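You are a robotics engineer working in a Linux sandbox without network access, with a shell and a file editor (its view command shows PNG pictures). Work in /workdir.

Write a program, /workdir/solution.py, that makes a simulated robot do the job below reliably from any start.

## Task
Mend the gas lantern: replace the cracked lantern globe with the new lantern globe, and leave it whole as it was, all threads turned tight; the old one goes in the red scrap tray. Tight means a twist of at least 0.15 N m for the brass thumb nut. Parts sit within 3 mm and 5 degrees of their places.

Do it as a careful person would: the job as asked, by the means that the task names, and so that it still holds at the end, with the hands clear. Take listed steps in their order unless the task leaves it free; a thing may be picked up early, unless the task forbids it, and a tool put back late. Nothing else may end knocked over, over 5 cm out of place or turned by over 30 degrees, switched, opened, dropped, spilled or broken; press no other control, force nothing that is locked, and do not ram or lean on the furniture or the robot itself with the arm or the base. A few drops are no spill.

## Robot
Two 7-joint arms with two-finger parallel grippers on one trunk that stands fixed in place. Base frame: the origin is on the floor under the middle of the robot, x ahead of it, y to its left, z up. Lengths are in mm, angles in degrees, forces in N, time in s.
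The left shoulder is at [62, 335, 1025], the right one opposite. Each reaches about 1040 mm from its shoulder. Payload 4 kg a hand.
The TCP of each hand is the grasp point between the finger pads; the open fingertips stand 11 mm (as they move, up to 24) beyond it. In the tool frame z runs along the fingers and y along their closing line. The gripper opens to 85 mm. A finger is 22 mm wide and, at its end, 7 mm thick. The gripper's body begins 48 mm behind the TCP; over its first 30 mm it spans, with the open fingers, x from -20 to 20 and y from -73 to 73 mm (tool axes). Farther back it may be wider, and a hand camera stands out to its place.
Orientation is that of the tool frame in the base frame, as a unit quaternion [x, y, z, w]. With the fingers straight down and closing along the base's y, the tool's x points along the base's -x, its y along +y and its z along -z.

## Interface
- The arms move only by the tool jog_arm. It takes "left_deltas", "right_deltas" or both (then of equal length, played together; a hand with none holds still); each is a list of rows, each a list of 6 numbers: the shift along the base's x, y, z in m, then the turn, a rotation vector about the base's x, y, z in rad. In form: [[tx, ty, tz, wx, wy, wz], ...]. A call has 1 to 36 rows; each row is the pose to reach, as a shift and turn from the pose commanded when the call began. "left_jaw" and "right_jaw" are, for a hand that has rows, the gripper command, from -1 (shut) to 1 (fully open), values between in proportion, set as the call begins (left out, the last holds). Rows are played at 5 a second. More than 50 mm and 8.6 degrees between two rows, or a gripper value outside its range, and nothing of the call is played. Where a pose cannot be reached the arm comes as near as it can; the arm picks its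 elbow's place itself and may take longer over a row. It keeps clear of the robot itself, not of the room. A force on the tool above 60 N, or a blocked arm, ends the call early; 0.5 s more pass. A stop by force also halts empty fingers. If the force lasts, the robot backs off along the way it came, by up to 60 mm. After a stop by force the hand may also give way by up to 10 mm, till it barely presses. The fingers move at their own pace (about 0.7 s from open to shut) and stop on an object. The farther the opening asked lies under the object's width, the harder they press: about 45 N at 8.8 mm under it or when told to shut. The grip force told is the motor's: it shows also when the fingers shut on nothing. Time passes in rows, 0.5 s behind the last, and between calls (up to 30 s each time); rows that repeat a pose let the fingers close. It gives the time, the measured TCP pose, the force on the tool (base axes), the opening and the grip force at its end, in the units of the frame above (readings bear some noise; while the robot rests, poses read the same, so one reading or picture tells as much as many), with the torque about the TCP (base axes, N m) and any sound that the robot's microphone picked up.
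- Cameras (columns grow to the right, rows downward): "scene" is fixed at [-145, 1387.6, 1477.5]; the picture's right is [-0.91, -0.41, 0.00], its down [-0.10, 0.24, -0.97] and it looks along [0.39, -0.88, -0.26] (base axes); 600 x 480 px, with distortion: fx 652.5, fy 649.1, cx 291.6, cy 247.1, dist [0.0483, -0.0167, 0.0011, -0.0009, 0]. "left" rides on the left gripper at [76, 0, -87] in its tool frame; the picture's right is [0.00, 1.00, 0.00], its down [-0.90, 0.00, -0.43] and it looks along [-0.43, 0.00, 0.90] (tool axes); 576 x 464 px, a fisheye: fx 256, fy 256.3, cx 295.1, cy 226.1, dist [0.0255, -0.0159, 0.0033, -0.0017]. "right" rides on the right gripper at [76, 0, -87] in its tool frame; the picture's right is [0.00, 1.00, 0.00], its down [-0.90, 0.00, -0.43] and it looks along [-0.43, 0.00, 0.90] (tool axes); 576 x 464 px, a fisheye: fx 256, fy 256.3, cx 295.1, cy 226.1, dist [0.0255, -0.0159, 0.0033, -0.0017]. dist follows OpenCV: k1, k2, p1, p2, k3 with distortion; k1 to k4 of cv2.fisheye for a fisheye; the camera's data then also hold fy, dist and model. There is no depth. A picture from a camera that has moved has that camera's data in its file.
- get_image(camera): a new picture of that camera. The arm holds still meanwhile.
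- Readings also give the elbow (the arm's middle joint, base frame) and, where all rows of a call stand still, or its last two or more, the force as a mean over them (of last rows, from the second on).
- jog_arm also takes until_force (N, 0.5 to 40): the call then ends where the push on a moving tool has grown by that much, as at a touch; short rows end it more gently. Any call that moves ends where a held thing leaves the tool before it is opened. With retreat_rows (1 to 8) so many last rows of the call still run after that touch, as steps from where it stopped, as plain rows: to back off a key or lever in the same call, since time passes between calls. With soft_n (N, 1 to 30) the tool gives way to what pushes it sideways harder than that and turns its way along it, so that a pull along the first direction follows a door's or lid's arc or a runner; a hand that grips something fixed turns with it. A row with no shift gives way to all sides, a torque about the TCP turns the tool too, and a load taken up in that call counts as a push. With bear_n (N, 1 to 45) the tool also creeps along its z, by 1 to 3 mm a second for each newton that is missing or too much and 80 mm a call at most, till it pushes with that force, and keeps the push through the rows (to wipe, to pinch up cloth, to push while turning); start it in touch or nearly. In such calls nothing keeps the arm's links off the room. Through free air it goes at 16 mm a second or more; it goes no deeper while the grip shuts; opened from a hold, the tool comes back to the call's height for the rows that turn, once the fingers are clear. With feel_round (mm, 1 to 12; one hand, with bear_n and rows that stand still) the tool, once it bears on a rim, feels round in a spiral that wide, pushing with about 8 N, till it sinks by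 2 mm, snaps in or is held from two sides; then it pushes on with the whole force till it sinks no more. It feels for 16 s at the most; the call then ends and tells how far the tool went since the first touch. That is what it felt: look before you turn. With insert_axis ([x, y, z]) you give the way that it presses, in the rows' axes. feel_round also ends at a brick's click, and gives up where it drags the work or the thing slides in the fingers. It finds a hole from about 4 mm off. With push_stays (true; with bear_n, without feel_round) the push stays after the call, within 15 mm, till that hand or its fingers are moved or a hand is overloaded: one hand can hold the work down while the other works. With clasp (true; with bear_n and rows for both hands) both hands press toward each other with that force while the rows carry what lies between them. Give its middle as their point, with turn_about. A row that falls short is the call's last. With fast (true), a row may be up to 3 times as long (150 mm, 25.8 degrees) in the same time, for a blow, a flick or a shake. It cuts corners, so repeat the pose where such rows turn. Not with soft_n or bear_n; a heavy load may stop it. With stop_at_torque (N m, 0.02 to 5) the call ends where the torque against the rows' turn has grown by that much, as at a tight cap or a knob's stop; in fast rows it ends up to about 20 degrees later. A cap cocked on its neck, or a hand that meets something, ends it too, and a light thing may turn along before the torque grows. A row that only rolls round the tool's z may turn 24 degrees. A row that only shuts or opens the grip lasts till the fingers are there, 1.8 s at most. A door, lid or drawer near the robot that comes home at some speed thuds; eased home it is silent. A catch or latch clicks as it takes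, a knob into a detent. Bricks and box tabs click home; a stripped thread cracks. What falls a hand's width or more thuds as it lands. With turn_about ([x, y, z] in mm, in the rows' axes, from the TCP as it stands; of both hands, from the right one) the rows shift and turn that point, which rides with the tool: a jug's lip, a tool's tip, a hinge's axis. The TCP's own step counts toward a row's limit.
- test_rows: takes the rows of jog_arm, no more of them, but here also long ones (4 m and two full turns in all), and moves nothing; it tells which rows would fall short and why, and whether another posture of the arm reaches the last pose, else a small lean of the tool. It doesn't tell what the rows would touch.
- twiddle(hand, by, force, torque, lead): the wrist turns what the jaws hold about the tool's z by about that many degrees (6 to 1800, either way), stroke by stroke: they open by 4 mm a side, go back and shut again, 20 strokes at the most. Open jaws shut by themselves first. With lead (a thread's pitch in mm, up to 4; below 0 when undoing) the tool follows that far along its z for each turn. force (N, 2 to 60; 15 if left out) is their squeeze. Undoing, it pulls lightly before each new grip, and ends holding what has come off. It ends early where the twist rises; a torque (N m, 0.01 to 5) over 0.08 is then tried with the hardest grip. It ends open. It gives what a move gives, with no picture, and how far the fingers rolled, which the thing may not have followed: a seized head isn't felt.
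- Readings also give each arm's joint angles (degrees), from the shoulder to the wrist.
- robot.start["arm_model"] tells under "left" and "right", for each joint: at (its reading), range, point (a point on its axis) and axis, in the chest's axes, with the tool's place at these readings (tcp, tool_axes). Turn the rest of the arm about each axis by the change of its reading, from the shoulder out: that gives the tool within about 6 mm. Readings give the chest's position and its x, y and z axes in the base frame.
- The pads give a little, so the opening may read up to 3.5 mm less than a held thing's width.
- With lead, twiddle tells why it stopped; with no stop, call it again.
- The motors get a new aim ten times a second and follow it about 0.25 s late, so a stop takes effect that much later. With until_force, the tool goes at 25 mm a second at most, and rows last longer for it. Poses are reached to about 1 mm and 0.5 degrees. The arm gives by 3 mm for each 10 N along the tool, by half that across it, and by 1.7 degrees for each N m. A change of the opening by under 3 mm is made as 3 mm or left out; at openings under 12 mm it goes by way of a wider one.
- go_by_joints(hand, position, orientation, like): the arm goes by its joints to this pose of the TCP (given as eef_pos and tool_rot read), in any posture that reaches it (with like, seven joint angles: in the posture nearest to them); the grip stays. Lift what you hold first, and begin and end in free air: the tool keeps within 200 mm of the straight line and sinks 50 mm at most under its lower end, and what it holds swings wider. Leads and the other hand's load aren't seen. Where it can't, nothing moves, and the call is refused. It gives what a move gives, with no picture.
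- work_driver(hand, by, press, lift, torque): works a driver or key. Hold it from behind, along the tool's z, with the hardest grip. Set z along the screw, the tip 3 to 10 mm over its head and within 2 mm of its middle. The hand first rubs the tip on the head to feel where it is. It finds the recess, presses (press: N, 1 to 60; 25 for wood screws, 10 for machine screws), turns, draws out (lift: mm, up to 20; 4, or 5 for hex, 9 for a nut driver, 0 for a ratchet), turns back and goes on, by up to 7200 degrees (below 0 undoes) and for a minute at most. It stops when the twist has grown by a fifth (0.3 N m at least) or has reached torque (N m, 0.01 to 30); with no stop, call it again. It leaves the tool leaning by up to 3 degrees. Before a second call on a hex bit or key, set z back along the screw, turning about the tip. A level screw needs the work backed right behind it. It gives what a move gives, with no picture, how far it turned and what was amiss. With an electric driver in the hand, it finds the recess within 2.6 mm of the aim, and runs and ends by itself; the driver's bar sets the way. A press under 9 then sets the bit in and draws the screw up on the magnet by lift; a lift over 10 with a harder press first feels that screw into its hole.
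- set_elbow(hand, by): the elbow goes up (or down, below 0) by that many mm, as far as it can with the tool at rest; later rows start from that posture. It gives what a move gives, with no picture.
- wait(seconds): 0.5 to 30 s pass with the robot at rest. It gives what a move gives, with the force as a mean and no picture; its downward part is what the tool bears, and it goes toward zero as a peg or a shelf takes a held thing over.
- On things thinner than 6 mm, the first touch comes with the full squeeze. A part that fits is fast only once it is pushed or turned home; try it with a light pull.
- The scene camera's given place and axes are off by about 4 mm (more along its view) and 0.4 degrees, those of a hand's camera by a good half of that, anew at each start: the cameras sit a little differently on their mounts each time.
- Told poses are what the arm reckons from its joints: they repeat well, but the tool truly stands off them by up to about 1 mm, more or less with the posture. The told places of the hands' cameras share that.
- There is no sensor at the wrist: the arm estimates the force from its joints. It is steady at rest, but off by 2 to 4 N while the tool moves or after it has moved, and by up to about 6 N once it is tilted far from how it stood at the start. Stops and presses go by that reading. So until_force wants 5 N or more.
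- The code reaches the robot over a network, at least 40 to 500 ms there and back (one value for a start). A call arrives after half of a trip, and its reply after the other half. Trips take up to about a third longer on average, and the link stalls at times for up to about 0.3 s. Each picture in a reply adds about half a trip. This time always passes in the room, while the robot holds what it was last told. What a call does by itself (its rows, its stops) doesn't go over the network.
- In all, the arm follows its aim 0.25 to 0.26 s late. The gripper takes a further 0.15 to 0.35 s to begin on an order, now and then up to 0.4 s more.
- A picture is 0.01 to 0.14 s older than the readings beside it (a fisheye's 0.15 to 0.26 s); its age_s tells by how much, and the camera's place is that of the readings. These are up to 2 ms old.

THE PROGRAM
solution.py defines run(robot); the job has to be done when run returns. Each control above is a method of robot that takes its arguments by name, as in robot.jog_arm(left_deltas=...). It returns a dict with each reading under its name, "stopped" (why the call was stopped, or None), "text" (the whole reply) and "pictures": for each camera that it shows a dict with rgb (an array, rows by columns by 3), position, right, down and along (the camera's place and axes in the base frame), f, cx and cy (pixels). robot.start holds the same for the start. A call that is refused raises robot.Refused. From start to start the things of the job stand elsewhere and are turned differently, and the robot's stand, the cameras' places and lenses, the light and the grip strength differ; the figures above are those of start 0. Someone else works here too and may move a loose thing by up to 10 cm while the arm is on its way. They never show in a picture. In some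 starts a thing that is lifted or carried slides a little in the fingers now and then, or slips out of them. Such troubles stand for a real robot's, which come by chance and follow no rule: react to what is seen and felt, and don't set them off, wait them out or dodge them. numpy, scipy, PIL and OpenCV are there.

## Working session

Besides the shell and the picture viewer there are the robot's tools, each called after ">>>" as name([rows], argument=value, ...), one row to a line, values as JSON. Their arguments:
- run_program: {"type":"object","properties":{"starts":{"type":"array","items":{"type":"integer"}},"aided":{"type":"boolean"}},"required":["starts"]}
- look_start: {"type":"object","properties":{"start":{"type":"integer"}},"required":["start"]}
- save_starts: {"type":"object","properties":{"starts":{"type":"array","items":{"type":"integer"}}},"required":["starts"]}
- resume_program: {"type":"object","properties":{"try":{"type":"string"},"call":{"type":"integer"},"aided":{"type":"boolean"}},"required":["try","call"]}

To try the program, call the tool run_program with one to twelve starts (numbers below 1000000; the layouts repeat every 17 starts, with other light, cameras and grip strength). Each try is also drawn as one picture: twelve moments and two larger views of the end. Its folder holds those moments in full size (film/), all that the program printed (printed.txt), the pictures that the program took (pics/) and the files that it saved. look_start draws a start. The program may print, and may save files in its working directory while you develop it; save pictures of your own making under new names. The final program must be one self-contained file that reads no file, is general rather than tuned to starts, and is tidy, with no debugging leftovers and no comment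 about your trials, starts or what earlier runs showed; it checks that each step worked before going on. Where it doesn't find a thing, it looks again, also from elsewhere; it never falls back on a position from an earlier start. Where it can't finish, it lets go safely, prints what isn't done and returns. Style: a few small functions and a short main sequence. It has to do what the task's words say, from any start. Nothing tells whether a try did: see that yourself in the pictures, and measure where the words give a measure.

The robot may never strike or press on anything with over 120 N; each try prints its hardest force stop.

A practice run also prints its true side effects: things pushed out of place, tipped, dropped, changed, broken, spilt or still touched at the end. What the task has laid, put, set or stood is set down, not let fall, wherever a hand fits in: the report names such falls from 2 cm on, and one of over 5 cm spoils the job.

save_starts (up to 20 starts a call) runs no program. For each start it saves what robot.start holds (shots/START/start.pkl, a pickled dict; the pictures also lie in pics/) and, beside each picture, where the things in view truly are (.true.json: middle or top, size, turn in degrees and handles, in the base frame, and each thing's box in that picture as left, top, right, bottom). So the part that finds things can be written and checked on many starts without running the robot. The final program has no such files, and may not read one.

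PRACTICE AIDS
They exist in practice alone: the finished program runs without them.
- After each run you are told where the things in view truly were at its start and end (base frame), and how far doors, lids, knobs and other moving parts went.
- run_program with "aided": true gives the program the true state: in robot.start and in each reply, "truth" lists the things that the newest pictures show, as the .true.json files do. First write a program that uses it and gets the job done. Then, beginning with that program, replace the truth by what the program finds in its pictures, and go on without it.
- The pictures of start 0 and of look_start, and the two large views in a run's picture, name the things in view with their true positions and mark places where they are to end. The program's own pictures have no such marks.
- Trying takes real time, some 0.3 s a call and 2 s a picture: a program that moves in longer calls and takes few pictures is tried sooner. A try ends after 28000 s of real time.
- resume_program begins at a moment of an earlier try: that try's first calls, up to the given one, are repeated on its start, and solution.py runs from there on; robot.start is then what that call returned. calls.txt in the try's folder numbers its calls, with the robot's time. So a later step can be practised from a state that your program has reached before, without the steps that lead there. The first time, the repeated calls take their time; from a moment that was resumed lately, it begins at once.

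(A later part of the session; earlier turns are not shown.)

```bash
cd /workdir; wc -l runs/010_start1/printed.txt; sed -n 150,330p runs/010_start1/printed.txt | cut -c1-220
```

```text
273 runs/010_start1/printed.txt
   TEXT stops so far: 1, the hardest at 64 N
       287.9 r [ 444.9   49.2 1114.9] err [ 0.9 -0.8 -1.1] yaw 0 lean 0 [0.  0.3 0.1] F [ 0.4  0.4 -0.3] M [0.17, 0.02, -0.06] w 29.6 54.1 j [ 30  37 -37  47  22 101 124] 
carry  287.9 r [ 444.9   49.2 1114.9] err [ 0.9 -0.8 -1.1] yaw 0 lean 0 [0.  0.3 0.1] F [ 0.4  0.4 -0.3] M [0.17, 0.02, -0.06] w 29.6 54.1 j [ 30  37 -37  47  22 101 124] 
   TRUTH hood [444.0, 49.0, 1091.0] yaw -96.0 tilt 0; lantern [504.0, 50.0, 965.0] yaw -90.0 tilt 0
   TEXT stops so far: 1, the hardest at 64 N
       289.6 r [ 504.9   48.8 1112.1] err [ 0.9 -1.2 -1.9] yaw 0 lean 0 [0.  0.3 0.2] F [-0.9  1.3  0.3] M [-0.02, -0.17, 0.05] w 29.6 53.9 j [ 31  45 -35  31  25 108 131] 
over   289.6 r [ 504.9   48.8 1112.1] err [ 0.9 -1.2 -1.9] yaw 0 lean 0 [0.  0.3 0.2] F [-0.9  1.3  0.3] M [-0.02, -0.17, 0.05] w 29.6 53.9 j [ 31  45 -35  31  25 108 131] 
   TRUTH hood [505.0, 49.0, 1089.0] yaw -96.0 tilt 0; lantern [504.0, 50.0, 965.0] yaw -90.0 tilt 0
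   TEXT stops so far: 1, the hardest at 64 N
down   294.1 r [ 505.2   49.5 1064.3] err [ 1.2 -0.5 -1.7] yaw 0 lean 0 [0.  0.3 0.1] F [1.  0.7 0.4] M [0.15, 0.19, -0.07] w 29.6 54.1 j [ 28  44 -36  43  24  98 128] 
down   294.1 r [ 505.2   49.5 1064.3] err [ 1.2 -0.5 -1.7] yaw 0 lean 0 [0.  0.3 0.1] F [1.  0.7 0.4] M [0.15, 0.19, -0.07] w 29.6 54.1 j [ 28  44 -36  43  24  98 128] 
   TRUTH hood [505.0, 49.0, 1041.0] yaw -96.0 tilt 0; lantern [504.0, 50.0, 965.0] yaw -90.0 tilt 0
   TEXT stops so far: 1, the hardest at 64 N
       295.9 r [ 505.1   49.5 1064.7] err [ 1.1 -0.5 -1.3] yaw 0 lean 0 [0.  0.2 0.1] F [1.1 0.3 1.1] M [0.14, 0.17, -0.05] w 50.4 0.1 j [ 28  44 -36  43  24  98 128] 
   TEXT stops so far: 1, the hardest at 64 N
       297.2 r [ 504.9   49.1 1108.1] err [ 0.9 -0.9 -1.9] yaw 0 lean 0 [0.  0.5 0.2] F [ 0.2  0.  -0.4] M [0.12, -0.03, -0.07] w 50.4 0.0 j [ 31  45 -35  32  25 107 131] 
put    297.2 r [ 504.9   49.1 1108.1] err [ 0.9 -0.9 -1.9] yaw 0 lean 0 [0.  0.5 0.2] F [ 0.2  0.  -0.4] M [0.12, -0.03, -0.07] w 50.4 0.0 j [ 31  45 -35  32  25 107 131] 
   TRUTH hood [504.0, 49.0, 1028.0] yaw -98.0 tilt 0; lantern [504.0, 50.0, 965.0] yaw -90.0 tilt 0
   TEXT stops so far: 1, the hardest at 64 N
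       300.2 r [ 431.8  -89.9 1108.5] err [ 1.8  0.1 -1.5] yaw 0 lean 0 [-0.1  0.1  0.1] F [0.5 1.5 0. ] M [-0.08, -0.01, -0.04] w 45.6 0.1 j [  7  22 -40  72  14  90 135] 
far    300.2 r [ 431.8  -89.9 1108.5] err [ 1.8  0.1 -1.5] yaw 0 lean 0 [-0.1  0.1  0.1] F [0.5 1.5 0. ] M [-0.08, -0.01, -0.04] w 45.6 0.1 j [  7  22 -40  72  14  90 135] 
   TRUTH nut [430.0, -90.0, 868.0] yaw 143.0 tilt 0; plate [850.0, 480.0, 1160.0] yaw None tilt None; wheel [861.0, 480.0, 1335.0] yaw None tilt None
   TEXT stops so far: 1, the hardest at 64 N
       302.7 r [431.3 -90.1 930. ] err [ 1.3 -0.1 -2. ] yaw 0 lean 0 [-0.1  0.2  0.1] F [-0.3  0.8  0.2] M [-0.03, -0.04, 0.03] w 45.6 0.0 j [  8  30 -38  96  20  61 128] 
near   302.7 r [431.3 -90.1 930. ] err [ 1.3 -0.1 -2. ] yaw 0 lean 0 [-0.1  0.2  0.1] F [-0.3  0.8  0.2] M [-0.03, -0.04, 0.03] w 45.6 0.0 j [  8  30 -38  96  20  61 128] 
   TRUTH nut [430.0, -90.0, 868.0] yaw 143.0 tilt 0; plate [850.0, 480.0, 1160.0] yaw None tilt None; wheel [861.0, 480.0, 1335.0] yaw None tilt None
   TEXT stops so far: 1, the hardest at 64 N
   TEXT stops so far: 1, the hardest at 64 N
grip   306.9 r [430.8 -89.9 885.7] err [ 0.8  0.1 -1.3] yaw 0 lean 0 [-0.1  0.1  0. ] F [-0.5  0.9  0.7] M [0.0, -0.17, 0.02] w 27.6 53.5 j [  9  34 -36 100  23  54 126] 
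   TRUTH nut [430.0, -90.0, 868.0] yaw 143.0 tilt 0; plate [850.0, 480.0, 1160.0] yaw None tilt None; wheel [861.0, 480.0, 1335.0] yaw None tilt None
   TEXT stops so far: 1, the hardest at 64 N
lift   308.8 r [431.1 -89.8 910.2] err [ 1.1  0.2 -1.8] yaw 0 lean 0 [-0.1  0.1  0. ] F [ 0.8  1.4 -1.1] M [-0.01, 0.02, -0.05] w 27.6 53.4 j [  8  32 -37  98  22  58 127] 
   TRUTH nut [430.0, -90.0, 893.0] yaw 143.0 tilt 0; plate [850.0, 480.0, 1160.0] yaw None tilt None; wheel [861.0, 480.0, 1335.0] yaw None tilt None
   TEXT stops so far: 1, the hardest at 64 N
       311.3 r [ 430.7  -90.4 1114.6] err [ 0.7 -0.4 -1.4] yaw 0 lean 0 [0.  0.1 0. ] F [-0.8  1.3 -1.4] M [0.03, -0.14, 0.0] w 27.6 53.5 j [  6  22 -42  72  15  91 134] 
held   311.3 r [ 430.7  -90.4 1114.6] err [ 0.7 -0.4 -1.4] yaw 0 lean 0 [0.  0.1 0. ] F [-0.8  1.3 -1.4] M [0.03, -0.14, 0.0] w 27.6 53.5 j [  6  22 -42  72  15  91 134] 
   TRUTH nut [430.0, -91.0, 1097.0] yaw 143.0 tilt 0; plate [850.0, 480.0, 1160.0] yaw None tilt None; wheel [861.0, 480.0, 1335.0] yaw None tilt None
   TEXT stops so far: 1, the hardest at 64 N
hold   313.8 l [ 407.   203.9 1117.2] err [-0.2 -1.  -0.1] yaw -58 lean 50 [0.  0.2 0.1] F [-1.6  0.2  0.3] M [0.13, -0.15, 0.13] w 85.2 0.1 j [120 -73  35 122  61  76 155] 
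   TEXT stops so far: 1, the hardest at 64 N
   TEXT stops so far: 1, the hardest at 64 N
hold   317.2 l [502.2  51.3 976.9] err [-0.3 -1.  -0.3] yaw -58 lean 66 [0.  0.1 0.1] F [-3.3  1.1  0.8] M [0.1, -0.27, 0.28] w 85.2 0.0 j [143 -97  65 135 120  61 136] 
   elbow [399.0, 574.7, 976.1]
   TEXT stops so far: 1, the hardest at 64 N
hold   319.4 l [502.8  52.  977.2] err [ 0.3 -0.3 -0. ] yaw -58 lean 66 [-0.1  0.   0.2] F [-4.1  2.   0.5] M [0.07, -0.29, 0.24] w 69.5 53.7 j [143 -98  65 135 120  62 136] 
   TEXT stops so far: 1, the hardest at 64 N
       322.0 r [ 514.7   48.2 1111.1] err [ 0.7 -0.8 -0.9] yaw 0 lean 0 [-0.1  0.1  0.1] F [-0.6  1.1 -0.2] M [-0.06, -0.24, 0.01] w 27.6 53.5 j [ 32  47 -35  28  26 109 132] 
carry  322.0 r [ 514.7   48.2 1111.1] err [ 0.7 -0.8 -0.9] yaw 0 lean 0 [-0.1  0.1  0.1] F [-0.6  1.1 -0.2] M [-0.06, -0.24, 0.01] w 27.6 53.5 j [ 32  47 -35  28  26 109 132] 
   TRUTH nut [514.0, 48.0, 1094.0] yaw 143.0 tilt 0; lantern [503.0, 49.0, 965.0] yaw -91.0 tilt 0; plate [850.0, 480.0, 1160.0] yaw None tilt None; wheel [861.0, 480.0, 1335.0] yaw None tilt None
   TEXT stops so far: 1, the hardest at 64 N
       324.2 r [ 503.7   49.3 1101.6] err [ 0.7  0.3 -2.4] yaw 0 lean 0 [-0.1  0.2  0.1] F [0.6 1.8 0.8] M [-0.17, 0.05, 0.01] w 27.6 54.3 j [ 30  45 -36  34  25 105 130] 
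over   324.2 r [ 503.7   49.3 1101.6] err [ 0.7  0.3 -2.4] yaw 0 lean 0 [-0.1  0.2  0.1] F [0.6 1.8 0.8] M [-0.17, 0.05, 0.01] w 27.6 54.3 j [ 30  45 -36  34  25 105 130] 
   TRUTH nut [503.0, 49.0, 1085.0] yaw 143.0 tilt 0; lantern [503.0, 49.0, 965.0] yaw -91.0 tilt 0; plate [850.0, 480.0, 1160.0] yaw None tilt None; wheel [861.0, 480.0, 1335.0] yaw None tilt None
   TEXT stops so far: 1, the hardest at 64 N | stopped in row 7 (right hand): the force on the tool changed by as much as was asked; the commanded pose now lies on the row's line, as far along as the tool got
down   327.1 r [ 503.8   49.4 1089.8] err [0.8 0.4 4.8] yaw 0 lean 0 [0.  0.1 0. ] F [-0.1  0.4  1.1] M [0.1, -0.02, -0.04] w 27.2 53.2 j [ 29  44 -36  38  25 103 129] STOP
down   327.1 r [ 503.8   49.4 1089.8] err [0. 0. 0.] yaw 0 lean -0 [0. 0. 0.] F [-0.1  0.4  1.1] M [0.1, -0.02, -0.04] w 27.2 53.2 j [ 29  44 -36  38  25 103 129] STOP
   TRUTH nut [504.0, 49.0, 1072.0] yaw 148.0 tilt 0; lantern [504.0, 49.0, 965.0] yaw -91.0 tilt 0; plate [850.0, 480.0, 1160.0] yaw None tilt None; wheel [861.0, 480.0, 1335.0] yaw None tilt None
   TEXT stops so far: 1, the hardest at 64 N
   TEXT stops so far: 1, the hardest at 64 N
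screw  335.4 r [ 502.9   50.1 1088.3] err [-0.9  0.7  2.3] yaw -300 lean -0 [0.2 0.  0.4] F [-0.1  4.2  2.6] M [-0.08, -0.07, 0.09] w 26.0 53.6 j [  54   43   41   41  -27  103 -148] 
   TEXT stops so far: 1, the hardest at 64 N
   TEXT stops so far: 1, the hardest at 64 N
   TEXT stops so far: 1, the hardest at 64 N
   TEXT stops so far: 1, the hardest at 64 N
   TEXT stops so far: 1, the hardest at 64 N
   TEXT stops so far: 1, the hardest at 64 N
screw  352.1 r [ 503.2   50.5 1087.1] err [-0.6  1.1  2.6] yaw -300 lean -0 [ 0.3 -0.2  0.5] F [0.  4.4 3.5] M [0.0, -0.16, -0.13] w 27.6 53.9 j [  56   44   48   41  -32  104 -146] 
   TEXT stops so far: 1, the hardest at 64 N
   TEXT stops so far: 1, the hardest at 64 N
   TEXT stops so far: 1, the hardest at 64 N
   TEXT stops so far: 1, the hardest at 64 N
   TEXT stops so far: 1, the hardest at 64 N
   TEXT stops so far: 1, the hardest at 64 N
screw  369.3 r [ 503.2   50.3 1085.8] err [-0.6  0.9  2.5] yaw -300 lean -0 [0.2 0.  0.3] F [-2.5  3.3  3.1] M [0.06, -0.32, -0.01] w 27.6 53.6 j [  54   43   39   41  -26  102 -148] 
   TEXT stops so far: 1, the hardest at 64 N
   TEXT stops so far: 1, the hardest at 64 N
   TEXT stops so far: 1, the hardest at 64 N
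   TEXT stops so far: 1, the hardest at 64 N
   TEXT stops so far: 1, the hardest at 64 N
   TEXT stops so far: 1, the hardest at 64 N
screw  386.1 r [ 503.4   51.  1084.6] err [-0.4  1.6  2.6] yaw -300 lean -0 [0.1 0.1 0.5] F [-0.3  4.4  4.9] M [0.05, -0.11, 0.09] w 25.6 54.0 j [  54   43   42   41  -28  102 -147] 
   TEXT stops so far: 1, the hardest at 64 N
   TEXT stops so far: 1, the hardest at 64 N
   TEXT stops so far: 1, the hardest at 64 N
   TEXT stops so far: 1, the hardest at 64 N
   TEXT stops so far: 1, the hardest at 64 N
   TEXT stops so far: 1, the hardest at 64 N
screw  402.6 r [ 503.3   51.  1083.9] err [-0.5  1.6  3.1] yaw -300 lean -0 [ 0.3 -0.1  0.3] F [1.1 4.3 4.6] M [0.07, 0.02, 0.03] w 27.6 53.7 j [  55   43   42   42  -28  102 -147] 
   TEXT stops so far: 1, the hardest at 64 N
   TEXT stops so far: 1, the hardest at 64 N
   TEXT stops so far: 1, the hardest at 64 N
   TEXT stops so far: 1, the hardest at 64 N
   TEXT stops so far: 1, the hardest at 64 N
   TEXT stops so far: 1, the hardest at 64 N
screw  421.4 r [ 503.6   51.2 1082.9] err [-0.2  1.8  2.8] yaw -300 lean -0 [0.2 0.2 0.4] F [-0.9  3.6  3.6] M [0.24, -0.27, -0.05] w 27.6 53.6 j [  55   43   43   42  -29  102 -147] 
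   TEXT stops so far: 1, the hardest at 64 N
   TEXT stops so far: 1, the hardest at 64 N
   TEXT stops so far: 1, the hardest at 64 N
   TEXT stops so far: 1, the hardest at 64 N
   TEXT stops so far: 1, the hardest at 64 N
   TEXT stops so far: 1, the hardest at 64 N
screw  441.0 r [ 503.1   50.2 1082.2] err [-0.7  0.8  3.1] yaw -300 lean -0 [ 0.4 -0.   0.3] F [-0.5  3.1  4.3] M [0.11, 0.11, 0.06] w 25.6 54.3 j [  56   44   48   42  -32  103 -145] 
   TEXT stops so far: 1, the hardest at 64 N
   TEXT stops so far: 1, the hardest at 64 N
   TEXT stops so far: 1, the hardest at 64 N
   TEXT stops so far: 1, the hardest at 64 N
   TEXT stops so far: 1, the hardest at 64 N
   TEXT stops so far: 1, the hardest at 64 N | stopped in row 7 (right hand): the torque grew by the amount asked; the commanded pose is now the measured one
screw  454.2 r [ 503.1   48.6 1081.3] err [-0.7 -0.8  2.9] yaw -300 lean -0 [-2.000e-01 -1.000e-01 -1.357e+02] F [-0.6  1.5  0.1] M [0.0, -0.01, -0.19] w 27.6 53.6 j [ 37  41 -10  41   6  99  61] STOP
tight  454.2 r [ 503.1   48.6 1081.3] err [0. 0. 0.] yaw -436 lean -0 [0. 0. 0.] F [-0.6  1.5  0.1] M [0.0, -0.01, -0.19] w 27.6 53.6 j [ 37  41 -10  41   6  99  61] STOP
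   TRUTH nut [504.0, 49.0, 1066.0] yaw 155.0 tilt 0; lantern [504.0, 49.0, 965.0] yaw -91.0 tilt 0; plate [850.0, 480.0, 1160.0] yaw None tilt None; wheel [861.0, 480.0, 1335.0] yaw None tilt None
   TEXT stops so far: 1, the hardest at 64 N
       456.3 r [ 503.2   48.6 1081.3] err [0.1 0.  0. ] yaw -436 lean -0 [-0.   0.2 -0.1] F [-0.1  0.8  0.4] M [0.02, -0.08, -0.02] w 45.2 0.1 j [ 37  41 -10  41   6  99  61] 
   TEXT right hand out of reach, approached as far as the arm can: row 7 (row 7: joint 6, 7 at its end (1 is at the shoulder); short by 2.0 mm and 15.0 degrees) | stops so far: 1, the hardest at 64 N
       459.8 r [ 501.7   47.5 1080.2] err [-1.4 -1.1 -1.1] yaw -60 lean -0 [  0.   -0.5 124.3] F [-1.6 -0.3  0.4] M [0.23, -0.37, 0.01] w 45.2 0.0 j [  21   60 -100   42   76  118  175] 
   TEXT right hand out of reach, approached as far as the arm can: row 1 (row 1: joint 6, 7 at its end (1 is at the shoulder); short by 21.0 mm and 0.0 degrees) | stops so far: 1, the hardest at 64 N
       460.8 r [ 499.2   47.6 1088.3] err [ -2.5   0.1 -21.7] yaw 64 lean 0 [ 0.1 -0.1 -0.5] F [-0.7  1.1  0.2] M [-0.01, -0.14, -0.03] w 45.2 0.1 j [  22   60 -100   41   76  118  175] 
   TEXT stops so far: 1, the hardest at 64 N
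   TEXT stops so far: 1, the hardest at 64 N
   TEXT stops so far: 1, the hardest at 64 N
   TEXT left hand out of reach, approached as far as the arm can: row 6 (row 6: joint 6, 7 at its end (1 is at the shoulder); short by 10.0 mm and 2.0 degrees) | stops so far: 1, the hardest at 64 N
away   467.5 l [ 344.6  346.2 1184.3] err [ 14.6 -33.8 -15.7] yaw -58 lean 0 [-8.4 -4.9  0.1] F [-1.4  0.4  0.1] M [-0.05, -0.23, -0.02] w 85.2 0.0 j [117 -50  40  89  39 118 175] 
end    467.5 r [ 499.3   47.4 1088.6] err [ 0.1 -0.2  0.3] yaw 64 lean 1 [0. 0. 0.] F [ 0.4 -0.1 -0.4] M [0.16, -0.04, 0.02] w 45.2 0.0 j [  22   60 -100   41   76  118  175] 
   TRUTH new [569.0, -2.0, 889.0] yaw 151.0 tilt 90; hood [504.0, 49.0, 1028.0] yaw -99.0 tilt 0; nut [504.0, 50.0, 1066.0] yaw 155.0 tilt 0; cracked [532.0, 266.0, 898.0] yaw -63.0 tilt 0; lantern [504.0, 50.0, 965.0] y
```

```bash
cd /workdir; ls runs/010_start1 | head -100; sed -n 1,150p runs/010_start1/printed.txt | grep -v 'stops so far' | cut -c1-200 | sed -n 1,150p
```

```text
calls.txt
film
film.png
p001_right_survey.pkl
p002_right_survey.pkl
p003_right_nut.pkl
p004_right_nut.pkl
p005_right_nut.pkl
p006_right_nut.pkl
p007_right_nut_free.pkl
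p008_right_nut_held.pkl
p009_right_carry.pkl
p010_right_low.pkl
p011_right_put.pkl
p012_right_far.pkl
p013_right_near.pkl
p014_right_grip.pkl
p015_right_lift.pkl
p016_right_held.pkl
p017_right_carry.pkl
p018_right_low.pkl
p019_right_put.pkl
p020_right_rod.pkl
p021_right_rod.pkl
p022_right_grip.pkl
p023_right_lift.pkl
p024_right_held.pkl
p025_right_carry.pkl
p026_right_carry.pkl
p027_right_low.pkl
p028_right_put.pkl
p029_right_rod.pkl
p030_right_far.pkl
p031_right_near.pkl
p032_right_grip.pkl
p033_right_lift.pkl
p034_right_held.pkl
p035_right_carry.pkl
p036_right_over.pkl
p037_right_over.pkl
p038_right_put.pkl
p039_right_far.pkl
p040_right_near.pkl
p041_right_grip.pkl
p042_right_lift.pkl
p043_right_held.pkl
p044_right_carry.pkl
p045_right_over.pkl
p046_right_down.pkl
p047_right_put.pkl
p048_right_far.pkl
p049_right_near.pkl
p050_right_grip.pkl
p051_right_lift.pkl
p052_right_held.pkl
p053_right_carry.pkl
p054_right_over.pkl
p055_right_down.pkl
p056_right_tight.pkl
p057_right_end.pkl
pics
printed.txt
solution.py
   TEXT left hand out of reach, approached as far as the arm can: row 7 (row 7: joint 6, 7 at its end (1 is at the shoulder); short by 13.0 mm and 4.0 degrees)
       5.1 l [ 328.   343.9 1199.2] err [ -2.  -36.1  -0.8] yaw -58 lean 0 [-0.4 -0.2 11.2] F [0.1 1.3 0.8] M [-0.12, -0.07, -0.07] w 85.2 0.2 j [111 -38  50  85  32 117 175] 
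       7.3 r [ 454.1  -69.8 1160.6] err [-0.9  0.2  0.6] yaw 0 lean 0 [0.  0.1 0.2] F [0.1 1.3 0.4] M [-0.08, 0.03, -0.02] w 85.2 0.0 j [ 33  23  -1  56   0 101 147] 
survey 7.3 r [ 454.1  -69.8 1160.6] err [-0.9  0.2  0.6] yaw 0 lean 0 [0.  0.1 0.2] F [0.1 1.3 0.4] M [-0.08, 0.03, -0.02] w 85.2 0.0 j [ 33  23  -1  56   0 101 147] 
   TRUTH new [532.0, -86.0, 894.0] yaw 141.0 tilt 0; lantern [505.0, 50.0, 964.0] yaw -90.0 tilt 0; tray [532.0, 266.0, 872.0] yaw -55.0 tilt 0
       9.6 r [ 454.6   79.4 1150.1] err [-0.4 -0.6  0.1] yaw 0 lean 10 [-0.1  0.1 -0.2] F [ 0.7  0.9 -1.2] M [0.02, -0.22, 0.03] w 85.2 0.0 j [ 50  33   1  43   7  98 132] 
survey 9.6 r [ 454.6   79.4 1150.1] err [-0.4 -0.6  0.1] yaw 0 lean 10 [-0.1  0.1 -0.2] F [ 0.7  0.9 -1.2] M [0.02, -0.22, 0.03] w 85.2 0.0 j [ 50  33   1  43   7  98 132] 
   TRUTH new [532.0, -86.0, 894.0] yaw 141.0 tilt 0; lantern [505.0, 50.0, 964.0] yaw -90.0 tilt 0; tray [532.0, 266.0, 872.0] yaw -55.0 tilt 0
       12.2 r [ 504.7   50.8 1111.1] err [-0.3  0.8  1.1] yaw 0 lean 0 [ 0.1 -0.1  0. ] F [0.  1.3 1. ] M [-0.02, -0.1, -0.01] w 50.4 0.0 j [ 40  42  -1  33   1 105 139] 
nut    12.2 r [ 504.7   50.8 1111.1] err [-0.3  0.8  1.1] yaw 0 lean 0 [ 0.1 -0.1  0. ] F [0.  1.3 1. ] M [-0.02, -0.1, -0.01] w 50.4 0.0 j [ 40  42  -1  33   1 105 139] 
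   TRUTH lantern [505.0, 50.0, 964.0] yaw -90.0 tilt 0
hold   14.9 l [ 408.4  204.3 1117.5] err [ 0.2 -0.6  0.2] yaw -58 lean 50 [ 0.4 -0.  -0. ] F [-4.   0.8  0.4] M [0.14, -0.37, 0.37] w 85.2 0.1 j [119 -72  36 122  60  74 157] 
hold   18.4 l [504.2  51.9 977.6] err [ 0.7 -0.4  0.4] yaw -58 lean 66 [0.1 0.1 0.3] F [-5.8  2.9 -1.2] M [-0.13, -0.42, 0.38] w 85.2 0.1 j [143 -97  65 135 120  61 136] 
   elbow [399.1, 575.1, 977.9]
hold   20.5 l [504.2  51.8 977.3] err [ 0.7 -0.5  0.1] yaw -58 lean 66 [ 0.1 -0.   0.3] F [-3.9  0.9  0.1] M [0.07, -0.36, 0.45] w 69.5 53.7 j [143 -97  65 135 120  62 136] 
nut    23.7 r [ 505.4   49.8 1110. ] err [ 0.4 -0.2  0. ] yaw -100 lean 0 [-0.1  0.1  0. ] F [-0.5  2.6  0.2] M [-0.19, -0.14, -0.02] w 50.4 0.2 j [ 45  42  16  33 -11 106  44] 
   TRUTH nut [504.0, 50.0, 1066.0] yaw -90.0 tilt 0
nut    26.7 r [ 505.1   50.5 1109.4] err [ 0.1  0.5 -0.6] yaw -200 lean 0 [-0.1  0.  -0. ] F [ 0.1  1.  -1.2] M [-0.06, -0.14, -0.01] w 50.4 0.2 j [ 50  43  34  34 -23 107 -51] 
   TRUTH nut [504.0, 50.0, 1066.0] yaw -90.0 tilt 0
nut    29.7 r [ 504.9   50.5 1109.6] err [-0.1  0.5 -0.4] yaw -300 lean 0 [ 0.  -0.3 -0.3] F [0.3 1.  0.3] M [-0.16, -0.02, 0.05] w 50.4 0.1 j [  55   45   54   35  -37  110 -146] 
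   TRUTH nut [504.0, 50.0, 1066.0] yaw -90.0 tilt 0
       31.9 r [ 503.8   49.7 1085.2] err [-0.2 -0.3  0.2] yaw -300 lean 0 [-0.  -0.2  0. ] F [0.2 1.3 0. ] M [-0.08, -0.07, 0.03] w 40.4 0.0 j [  58   45   54   42  -36  104 -144] 
pull   42.8 r [ 503.7   50.2 1086. ] err [-0.3  0.2 -3.8] yaw 0 lean 0 [0.  0.2 0.1] F [-0.2  2.4 -7.6] M [-0.29, -0.07, 0.03] w 26.0 53.5 j [ 40  41  -1  40   0 100 139] 
pull   59.7 r [ 504.1   49.9 1086.7] err [ 0.1 -0.1 -4. ] yaw 0 lean 0 [-0.2  0.3  0.1] F [ -2.5   2.  -10.3] M [0.01, -0.14, 0.05] w 27.6 53.9 j [ 32  43 -28  38  19 102 131] 
pull   76.8 r [ 504.2   49.9 1088.6] err [ 0.2 -0.1 -2.9] yaw 0 lean 0 [0.  0.3 0. ] F [-1.4  2.6 -6.2] M [-0.06, -0.01, 0.02] w 27.6 53.8 j [ 32  43 -26  38  18 102 132] 
pull   93.7 r [ 504.    49.9 1088.3] err [ 0.  -0.1 -4. ] yaw 0 lean 0 [0.  0.5 0. ] F [-1.3  1.5 -9.3] M [0.1, 0.01, 0.13] w 26.0 53.4 j [ 32  43 -27  38  18 102 132] 
pull   110.9 r [ 503.6   49.9 1089.2] err [-0.4 -0.1 -3.9] yaw 0 lean 0 [-0.1  0.3  0. ] F [-0.1  3.1 -9.5] M [-0.12, 0.29, 0.03] w 27.6 53.7 j [ 32  43 -26  38  18 102 132] 
pull   128.0 r [ 503.9   49.8 1089.7] err [-0.1 -0.2 -4.3] yaw 0 lean 0 [-0.1  0.5  0. ] F [-3.2  2.4 -8.6] M [-0.02, -0.18, 0.11] w 27.6 54.1 j [ 32  43 -27  38  18 102 132] 
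pull   145.3 r [ 503.6   49.9 1090.5] err [-0.4 -0.1 -4.3] yaw 0 lean 0 [0.  0.2 0.3] F [-1.1  2.4 -4.2] M [0.04, 0.07, 0.17] w 26.0 53.3 j [ 32  43 -26  38  18 102 132] 
pull   162.0 r [ 503.9   50.  1094.4] err [-0.1  0.  -1.2] yaw 0 lean 0 [0.  0.1 0.1] F [-0.4  1.6  0.4] M [-0.08, -0.18, 0.0] w 27.6 53.7 j [ 32  43 -26  37  18 102 132] 
nut_free 162.0 r [ 503.9   50.  1094.4] err [-0.1  0.  -1.2] yaw 0 lean 0 [0.  0.1 0.1] F [-0.4  1.6  0.4] M [-0.08, -0.18, 0.0] w 27.6 53.7 j [ 32  43 -26  37  18 102 132] 
   TRUTH nut [505.0, 49.0, 1075.0] yaw 143.0 tilt 0; lantern [504.0, 50.0, 964.0] yaw -90.0 tilt 0
       163.7 r [ 504.    49.7 1111.5] err [ 0.  -0.3 -0.1] yaw 0 lean 0 [0.  0.1 0.1] F [-0.2  1.8 -0.7] M [-0.17, -0.09, -0.02] w 27.6 53.8 j [ 33  44 -26  32  18 106 133] 
nut_held 163.7 r [ 504.    49.7 1111.5] err [ 0.  -0.3 -0.1] yaw 0 lean 0 [0.  0.1 0.1] F [-0.2  1.8 -0.7] M [-0.17, -0.09, -0.02] w 27.6 53.8 j [ 33  44 -26  32  18 106 133] 
   TRUTH nut [505.0, 49.0, 1092.0] yaw 143.0 tilt 0; lantern [504.0, 50.0, 964.0] yaw -90.0 tilt 0
   TEXT left hand out of reach, approached as far as the arm can: row 6 (row 6: joint 6, 7 at its end (1 is at the shoulder); short by 10.0 mm and 2.0 degrees)
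away   170.8 l [ 344.9  346.6 1184.3] err [ 14.9 -33.4 -15.7] yaw -58 lean 0 [-8.1 -5.1  0.1] F [-1.9 -1.7 -1.9] M [0.28, -0.38, 0.09] w 85.2 0.0 j [116 -50  40  89  39 118 175] 
spots [ -52. -292.    0.] [ -75. -140.    0.] [  28. -136.  894.]
       173.4 r [ 429.4  -89.2 1110.7] err [ 0.4  0.8 -0.9] yaw 0 lean 0 [0.  0.1 0.1] F [-0.5  0.3 -0.1] M [-0.06, -0.08, -0.01] w 27.6 53.5 j [ 13  20 -30  73  10  90 138] 
carry  173.4 r [ 429.4  -89.2 1110.7] err [ 0.4  0.8 -0.9] yaw 0 lean 0 [0.  0.1 0.1] F [-0.5  0.3 -0.1] M [-0.06, -0.08, -0.01] w 27.6 53.5 j [ 13  20 -30  73  10  90 138] 
   TRUTH nut [430.0, -90.0, 1091.0] yaw 143.0 tilt 0
low    176.9 r [428.7 -90.  899.2] err [-0.3  0.   0.2] yaw 0 lean 0 [0. 0. 0.] F [ 0.5  0.4 -1.2] M [0.04, 0.05, -0.01] w 27.6 54.1 j [ 15  30 -26 100  15  54 133] 
   TRUTH nut [430.0, -90.0, 880.0] yaw 143.0 tilt 0
down   179.4 r [429.  -89.6 887.2] err [0.  0.4 8.2] yaw 0 lean 0 [0.  0.1 0. ] F [-0.7  0.1  2.1] M [0.08, -0.16, 0.01] w 27.6 53.2 j [ 16  31 -26 101  16  52 132] STOP
put    182.2 r [429.  -89.8 932.4] err [ 0.  -0.2  0.2] yaw 0 lean -0 [ 0.  -0.1  0. ] F [ 0.3  1.3 -1. ] M [-0.05, -0.06, -0.02] w 45.2 0.1 j [ 14  27 -27  97  14  59 134] 
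   TRUTH nut [430.0, -90.0, 868.0] yaw 143.0 tilt 0
       186.6 r [ 504.9   49.3 1110.2] err [-0.1 -0.7  0.2] yaw 0 lean 0 [-0.1  0.2  0.1] F [-0.3  0.5 -0.6] M [0.04, -0.08, -0.03] w 50.4 0.1 j [ 33  44 -27  32  19 107 133] 
far    186.6 r [ 504.9   49.3 1110.2] err [-0.1 -0.7  0.2] yaw 0 lean 0 [-0.1  0.2  0.1] F [-0.3  0.5 -0.6] M [0.04, -0.08, -0.03] w 50.4 0.1 j [ 33  44 -27  32  19 107 133] 
   TRUTH hood [505.0, 50.0, 1046.0] yaw -90.0 tilt 0
       188.1 r [ 505.5   50.  1115.8] err [ 0.5  0.  -0.7] yaw 0 lean 0 [0.  0.1 0.1] F [-1.1  1.5 -0.7] M [-0.09, -0.25, -0.01] w 50.4 0.0 j [ 34  44 -27  30  19 108 133] 
near   188.1 r [ 505.5   50.  1115.8] err [ 0.5  0.  -0.7] yaw 0 lean 0 [0.  0.1 0.1] F [-1.1  1.5 -0.7] M [-0.09, -0.25, -0.01] w 50.4 0.0 j [ 34  44 -27  30  19 108 133] 
   TRUTH hood [505.0, 50.0, 1046.0] yaw -90.0 tilt 0
grip   192.3 r [ 505.3   50.1 1071.7] err [0.3 0.1 0.2] yaw 0 lean 0 [0.  0.1 0.1] F [0.2 0.6 0.5] M [0.06, -0.04, 0.11] w 30.0 53.9 j [ 31  43 -28  42  18  98 131] 
   TRUTH hood [505.0, 50.0, 1046.0] yaw -90.0 tilt 0
lift   194.2 r [ 504.6   49.7 1096.9] err [-0.4 -0.3  0.4] yaw 0 lean 0 [0.  0.1 0.1] F [ 0.3  2.1 -1.5] M [-0.14, -0.03, 0.0] w 30.0 54.2 j [ 32  43 -27  36  19 103 132] 
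   TRUTH hood [504.0, 49.0, 1071.0] yaw -90.0 tilt 0
held   195.8 r [ 505.1   49.5 1112.8] err [ 0.1 -0.5 -0.2] yaw 0 lean 0 [0.  0.1 0.1] F [-0.5  2.2 -1.4] M [-0.14, -0.05, -0.05] w 30.0 53.8 j [ 33  44 -27  31  19 107 133] 
   TRUTH hood [504.0, 49.0, 1088.0] yaw -90.0 tilt 0
       198.8 r [ 451.9 -242.6 1113.4] err [-0.1 -0.6  0.4] yaw -12 lean 0 [ 0.2 -0.3 -0. ] F [1.  1.6 0.5] M [-0.03, 0.05, 0.07] w 30.0 53.6 j [ -8  14 -27  80   6  88 150] 
carry  198.8 r [ 451.9 -242.6 1113.4] err [-0.1 -0.6  0.4] yaw -12 lean 0 [ 0.2 -0.3 -0. ] F [1.  1.6 0.5] M [-0.03, 0.05, 0.07] w 30.0 53.6 j [ -8  14 -27  80   6  88 150] 
   TRUTH hood [451.0, -243.0, 1087.0] yaw -102.0 tilt 0
low    201.3 r [ 452.4 -241.9  909.5] err [0.4 0.1 0. ] yaw -12 lean 0 [ 0.1 -0.2 -0. ] F [0.1 0.5 0. ] M [0.05, -0.04, 0.03] w 29.6 53.9 j [ -4  24 -22 106  11  52 145] 
   TRUTH hood [451.0, -242.0, 884.0] yaw -107.0 tilt 0
down   204.0 r [ 452.  -242.4  897.4] err [ 0.  -0.4  7.9] yaw -12 lean 0 [ 0.1 -0.1 -0. ] F [-0.6  1.8  0.3] M [-0.16, -0.14, -0.11] w 29.6 53.3 j [ -4  25 -22 107  12  50 144] STOP
put    207.5 r [ 452.1 -242.3  941.6] err [ 0.1  0.1 -0.8] yaw -12 lean 0 [ 0.1 -0.   0. ] F [-0.1  1.3 -0.9] M [-0.02, -0.08, 0.02] w 50.4 0.0 j [ -5  21 -24 103  10  58 146] 
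   TRUTH hood [451.0, -243.0, 872.0] yaw -108.0 tilt 0
       212.5 r [ 463.9   50.1 1108.9] err [-0.1  0.1 -1.1] yaw 0 lean 0 [-0.1  0.2 -0.2] F [ 0.9  0.7 -0.4] M [0.02, 0.03, -0.11] w 85.2 0.0 j [ 32  38 -30  44  18 101 127] 
rod    212.5 r [ 463.9   50.1 1108.9] err [-0.1  0.1 -1.1] yaw 0 lean 0 [-0.1  0.2 -0.2] F [ 0.9  0.7 -0.4] M [0.02, 0.03, -0.11] w 85.2 0.0 j [ 32  38 -30  44  18 101 127] 
   TRUTH lantern [504.0, 50.0, 964.0] yaw -90.0 tilt 0
       214.8 r [ 474.    50.2 1098.9] err [ 0.   0.2 -1.1] yaw 0 lean 35 [-0.1 -0.2 -0.3] F [0.1 0.7 0.7] M [-0.02, -0.15, -0.01] w 85.2 0.1 j [ 42  22 -24  82  44  67 103] 
rod    214.8 r [ 474.    50.2 1098.9] err [ 0.   0.2 -1.1] yaw 0 lean 35 [-0.1 -0.2 -0.3] F [0.1 0.7 0.7] M [-0.02, -0.15, -0.01] w 85.2 0.1 j [ 42  22 -24  82  44  67 103] 
   TRUTH lantern [504.0, 50.0, 964.0] yaw -90.0 tilt 0
       218.5 r [ 504.8   49.9 1018.5] err [-0.2 -0.1 -1.5] yaw 0 lean 35 [-0.  -0.  -0.3] F [0.2 1.8 1.1] M [-0.23, -0.09, -0.03] w 85.2 0.2 j [ 42  27 -19  89  48  55  97] 
       220.6 r [ 504.8   49.9 1019. ] err [-0.2 -0.1 -1. ] yaw 0 lean 35 [-0.  -0.2 -0.3] F [0.3 1.6 1.2] M [-0.2, -0.09, -0.02] w 58.0 53.3 j [ 42  27 -19  89  48  55  97] 
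grip   220.6 r [ 504.8   49.9 1019. ] err [-0.2 -0.1 -1. ] yaw 0 lean 35 [-0.  -0.2 -0.3] F [0.3 1.6 1.2] M [-0.2, -0.09, -0.02] w 58.0 53.3 j [ 42  27 -19  89  48  55  97] 
   TRUTH cracked [505.0, 50.0, 1006.0] yaw -90.0 tilt 0
lift   222.5 r [ 504.7   50.  1049.4] err [-0.3  0.  -0.6] yaw 0 lean 35 [-0.  -0.  -0.3] F [ 1.2  0.9 -1.5] M [-0.13, -0.07, 0.0] w 58.0 53.0 j [ 41  25 -20  86  46  59 101] 
   TRUTH cracked [505.0, 50.0, 1036.0] yaw -90.0 tilt 0
       224.6 r [ 505.3   50.1 1128.8] err [ 0.3  0.1 -1.2] yaw 0 lean 35 [-0.   0.1 -0.3] F [ 0.4  0.8 -1.5] M [-0.16, -0.18, -0.01] w 58.0 53.2 j [ 41  23 -22  74  41  70 110] 
held   224.6 r [ 505.3   50.1 1128.8] err [ 0.3  0.1 -1.2] yaw 0 lean 35 [-0.   0.1 -0.3] F [ 0.4  0.8 -1.5] M [-0.16, -0.18, -0.01] w 58.0 53.2 j [ 41  23 -22  74  41  70 110] 
   TRUTH cracked [505.0, 50.0, 1116.0] yaw -90.0 tilt 0; tray [532.0, 266.0, 872.0] yaw -55.0 tilt 0
       227.4 r [ 531.8  266.1 1129. ] err [-0.2  0.1 -1. ] yaw 27 lean 35 [ 0.1 -0.  -0.4] F [ 0.5  1.8 -0.6] M [-0.25, -0.2, -0.09] w 58.0 52.8 j [ 51  47 -28  34  43  75 139] 
carry  227.4 r [ 531.8  266.1 1129. ] err [-0.2  0.1 -1. ] yaw 27 lean 35 [ 0.1 -0.  -0.4] F [ 0.5  1.8 -0.6] M [-0.25, -0.2, -0.09] w 58.0 52.8 j [ 51  47 -28  34  43  75 139] 
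   TRUTH cracked [532.0, 266.0, 1116.0] yaw -63.0 tilt 0; tray [532.0, 266.0, 872.0] yaw -55.0 tilt 0
   elbow [257.0, -98.0, 1316.1]
       228.9 r [ 531.8  265.8 1128.8] err [-0.2 -0.2 -1.2] yaw 27 lean 35 [ 0.1 -0.  -0.4] F [ 0.5  1.8 -0.6] M [-0.25, -0.19, -0.09] w 58.0 53.7 j [ 51  47 -28  34  43  75 139] 
carry  228.9 r [ 531.8  265.8 1128.8] err [-0.2 -0.2 -1.2] yaw 27 lean 35 [ 0.1 -0.  -0.4] F [ 0.5  1.8 -0.6] M [-0.25, -0.19, -0.09] w 58.0 53.7 j [ 51  47 -28  34  43  75 139] 
   TRUTH cracked [532.0, 265.0, 1116.0] yaw -63.0 tilt 0
low    231.4 r [531.5 266.4 923.5] err [-0.5  0.4 -0.5] yaw 27 lean 35 [-0.1 -0.1 -0.1] F [0.3 2.8 0.1] M [-0.36, -0.19, -0.28] w 58.0 53.2 j [ 49  51 -21  64  51  46 118] 
   TRUTH cracked [532.0, 266.0, 910.0] yaw -63.0 tilt 0
down   234.1 r [532.1 266.1 910.7] err [0.1 0.1 6.7] yaw 27 lean 35 [-0.1 -0.1 -0.1] F [0.9 2.  1.2] M [-0.21, 0.0, -0.17] w 58.0 53.2 j [ 49  51 -21  65  52  44 117] STOP
put    236.8 r [532.  265.6 955.2] err [-0.1 -0.5 -0.5] yaw 27 lean 35 [-0.1  0.1 -0. ] F [ 1.2  2.3 -0.8] M [-0.23, -0.1, -0.14] w 85.2 0.0 j [ 48  49 -23  62  49  50 122] 
   TRUTH cracked [532.0, 266.0, 898.0] yaw -63.0 tilt 0
       239.3 r [ 531.4  265.7 1129.6] err [-0.7 -0.4 -0.4] yaw 27 lean 35 [-0.1  0.2  0.1] F [1.6 0.8 0.4] M [-0.05, 0.02, 0.04] w 85.2 0.1 j [ 51  47 -28  34  42  75 140] 
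       241.8 r [ 463.7   19.7 1120.1] err [-0.3 -0.3  0.1] yaw 0 lean 0 [ 0.   0.1 -0.2] F [-0.4  1.   0.6] M [-0.03, -0.18, 0.0] w 85.2 0.1 j [ 27  35 -32  48  18 100 129] 
rod    241.8 r [ 463.7   19.7 1120.1] err [-0.3 -0.3  0.1] yaw 0 lean 0 [ 0.   0.1 -0.2] F [-0.4  1.   0.6] M [-0.03, -0.18, 0.0] w 85.2 0.1 j [ 27  35 -32  48  18 100 129] 
   TRUTH new [532.0, -86.0, 894.0] yaw 141.0 tilt 0; lantern [504.0, 50.0, 965.0] yaw -90.0 tilt 0
       244.1 r [ 531.4  -86.2 1119.9] err [-0.6 -0.2 -0.1] yaw 0 lean 15 [-0.1  0.1 -0. ] F [0.1 2.4 0.9] M [-0.32, -0.13, 0.12] w 85.2 0.1 j [ 13  23 -32  69  22  80 137] 
far    244.1 r [ 531.4  -86.2 1119.9] err [-0.6 -0.2 -0.1] yaw 0 lean 15 [-0.1  0.1 -0. ] F [0.1 2.4 0.9] M [-0.32, -0.13, 0.12] w 85.2 0.1 j [ 13  23 -32  69  22  80 137] 
   TRUTH new [532.0, -86.0, 894.0] yaw 141.0 tilt 0
       246.4 r [531.7 -85.1 966.8] err [-0.3  0.9 -0.2] yaw 0 lean 15 [-0.1  0.1 -0. ] F [-0.2 -0.6  0.1] M [0.16, -0.21, 0.04] w 85.2 0.0 j [ 13  28 -29  90  28  55 128] 
near   246.4 r [531.7 -85.1 966.8] err [-0.3  0.9 -0.2] yaw 0 lean 15 [-0.1  0.1 -0. ] F [-0.2 -0.6  0.1] M [0.16, -0.21, 0.04] w 85.2 0.0 j [ 13  28 -29  90  28  55 128] 
   TRUTH new [532.0, -86.0, 894.0] yaw 141.0 tilt 0
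grip   250.6 r [532.5 -85.7 922.5] err [0.5 0.3 0.5] yaw 0 lean 15 [-0.2  0.1 -0.1] F [1.  0.7 3. ] M [-0.06, 0.02, 0.04] w 57.2 53.4 j [ 14  32 -27  94  31  49 125] 
   TRUTH new [532.0, -86.0, 894.0] yaw 141.0 tilt 0
lift   252.5 r [531.8 -86.  947.2] err [-0.2  0.   0.2] yaw 0 lean 15 [-0.1  0.1 -0.1] F [ 0.9  1.5 -0.6] M [-0.11, -0.06, -0.08] w 57.2 53.4 j [ 13  30 -29  92  29  52 127] 
   TRUTH new [531.0, -86.0, 919.0] yaw 141.0 tilt 0
   TEXT heard: thud | stopped in row 5 (right hand): the held thing left the tool; the commanded pose is now the measured one
       254.7 r [ 532.1  -86.4 1091.3] err [  0.1  -0.4 -46.7] yaw 0 lean 15 [ 0.2 -0.2  0. ] F [-0.2  1.  -1.4] M [-0.18, -0.1, 0.05] w 17.9 1.4 j [ 11  24 -33  74  23  75 136] STOP
held   254.7 r [ 532.1  -86.4 1091.3] err [0. 0. 0.] yaw 0 lean 15 [0. 0. 0.] F [-0.2  1.  -1.4] M [-0.18, -0.1, 0.05] w 17.9 1.4 j [ 11  24 -33  74  23  75 136] STOP
   TRUTH new [569.0, -2.0, 889.0] yaw 151.0 tilt 90
       257.8 r [ 459.3   49.3 1137.9] err [ 0.3 -0.7 -0.1] yaw 0 lean 15 [0.1 0.  0.1] F [-2.4  0.4  0.3] M [-0.08, -0.48, 0.01] w 0.0 39.5 j [ 33  29 -33  58  28  90 120] 
carry  257.8 r [ 459.3   49.3 1137.9] err [ 0.3 -0.7 -0.1] yaw 0 lean 15 [0.1 0.  0.1] F [-2.4  0.4  0.3] M [-0.08, -0.48, 0.01] w 0.0 39.5 j [ 33  29 -33  58  28  90 120] 
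   TRUTH new [569.0, -2.0, 889.0] yaw 151.0 tilt 90; lantern [504.0, 50.0, 965.0] yaw -90.0 tilt 0
       260.2 r [ 503.9   50.4 1138.5] err [-0.1  0.4  0.5] yaw 0 lean 15 [0.1 0.  0.1] F [0.  0.7 0.4] M [-0.03, -0.15, -0.01] w 0.0 39.0 j [ 33  34 -32  49  30  92 125] 
over   260.2 r [ 503.9   50.4 1138.5] err [-0.1  0.4  0.5] yaw 0 lean 15 [0.1 0.  0.1] F [0.  0.7 0.4] M [-0.03, -0.15, -0.01] w 0.0 39.0 j [ 33  34 -32  49  30  92 125] 
   TRUTH new [569.0, -2.0, 889.0] yaw 151.0 tilt 90; lantern [504.0, 50.0, 965.0] yaw -90.0 tilt 0
       262.5 r [ 502.2   50.5 1093.4] err [-1.8  0.5 43.4] yaw 0 lean 15 [ 1.8 -2.2 -0.1] F [-5.1 -5.5 55.8] M [-0.32, 0.02, -0.02] w 0.0 44.3 j [ 30  31 -32  63  30  80 120] 
over   262.5 r [ 502.2   50.5 1093.4] err [-1.8  0.5 43.4] yaw 0 lean 15 [ 1.8 -2.2 -0.1] F [-5.1 -5.5 55.8] M [-0.32, 0.02, -0.02] w 0.0 44.3 j [ 30  31 -32  63  30  80 120] 
   TRUTH new [569.0, -2.0, 889.0] yaw 151.0 tilt 90; lantern [504.0, 50.0, 964.0] yaw -90.0 tilt 0
down   264.2 r [ 502.8   50.7 1094. ] err [-1.2  0.7 68. ] yaw 0 lean 15 [ 1.8 -2.3 -0.2] F [-2.4 -0.7  3.7] M [-0.09, -0.21, 0.02] w 0.0 39.2 j [ 30  31 -32  63  30  80 120] STOP
       266.2 r [ 503.4   51.1 1092.1] err [ 0.6  0.4 -1.9] yaw -0 lean 17 [-0.3  0.1  0. ] F [ 1.2  1.1 -0.3] M [-0.14, 0.01, -0.07] w 84.8 0.0 j [ 32  32 -31  61  31  82 120] 
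       267.4 r [ 503.5   50.9 1108.6] err [ 0.7  0.2 -1.4] yaw -0 lean 17 [-0.2  0.1  0. ] F [ 1.2  0.8 -0.1] M [-0.1, 0.02, -0.07] w 84.8 0.2 j [ 32  32 -31  58  31  85 122] 
put    267.4 r [ 503.5   50.9 1108.6] err [ 0.7  0.2 -1.4] yaw -0 lean 17 [-0.2  0.1  0. ] F [ 1.2  0.8 -0.1] M [-0.1, 0.02, -0.07] w 84.8 0.2 j [ 32  32 -31  58  31  85 122] 
   TRUTH new [569.0, -2.0, 889.0] yaw 151.0 tilt 90; lantern [504.0, 50.0, 965.0] yaw -90.0 tilt 0
       269.3 r [ 503.2   50.4 1108.8] err [ 0.4 -0.3 -1.2] yaw 0 lean 0 [-0.2  0.1 -0.1] F [-0.7 -0.3  0.2] M [0.1, -0.11, -0.02] w 84.8 0.2 j [ 32  45 -33  32  23 107 131] 
       272.7 r [ 452.6 -242.3 1108.2] err [ 1.6  0.7 -1.8] yaw -12 lean 0 [0.1 0.3 0.1] F [-0.1  0.5  0.1] M [0.02, -0.15, 0.07] w 50.1 0.1 j [-13  15 -34  80   8  87 148] 
far    272.7 r [ 452.6 -242.3 1108.2] err [ 1.6  0.7 -1.8] yaw -12 lean 0 [0.1 0.3 0.1] F [-0.1  0.5  0.1] M [0.02, -0.15, 0.07] w 50.1 0.1 j [-13  15 -34  80   8  87 148] 
   TRUTH hood [451.0, -243.0, 872.0] yaw -108.0 tilt 0
       275.2 r [ 451.8 -242.5  940.4] err [ 0.8  0.5 -2.1] yaw -12 lean 0 [ 0.1  0.3 -0. ] F [0.2 1.1 0.5] M [-0.11, 0.0, -0.04] w 50.1 0.0 j [-11  23 -32 103  14  58 142] 
near   275.2 r [ 451.8 -242.5  940.4] err [ 0.8  0.5 -2.1] yaw -12 lean 0 [ 0.1  0.3 -0. ] F [0.2 1.1 0.5] M [-0.11, 0.0, -0.04] w 50.1 0.0 j [-11  23 -32 103  14  58 142] 
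   TRUTH hood [451.0, -243.0, 872.0] yaw -108.0 tilt 0
grip   278.9 r [ 452.5 -242.9  895.7] err [ 1.5  0.1 -1.8] yaw -12 lean 0 [ 0.1  0.2 -0. ] F [ 0.5 -0.1 -0.1] M [0.18, -0.01, 0.05] w 29.6 53.6 j [-10  27 -30 107  17  51 140] 
   TRUTH hood [451.0, -243.0, 872.0] yaw -108.0 tilt 0
lift   281.5 r [ 451.5 -243.6  920.5] err [ 0.5 -0.6 -2. ] yaw -12 lean 0 [ 0.1  0.3 -0. ] F [-0.2  1.8 -0.4] M [-0.1, -0.16, 0.13] w 29.6 54.1 j [-11  24 -32 105  15  55 141] 
   TRUTH hood [451.0, -244.0, 897.0] yaw -108.0 tilt 0
       284.0 r [ 451.5 -243.6 1114.7] err [ 0.5 -0.6 -1.3] yaw -12 lean 0 [0.1 0.2 0.1] F [ 1.2 -0.6  0.4] M [0.17, 0.06, -0.01] w 29.6 53.8 j [-14  15 -35  79   8  88 148] 
held   284.0 r [ 451.5 -243.6 1114.7] err [ 0.5 -0.6 -1.3] yaw -12 lean 0 [0.1 0.2 0.1] F [ 1.2 -0.6  0.4] M [0.17, 0.06, -0.01] w 29.6 53.8 j [-14  15 -35  79   8  88 148] 
   TRUTH hood [451.0, -244.0, 1090.0] yaw -108.0 tilt 0
```

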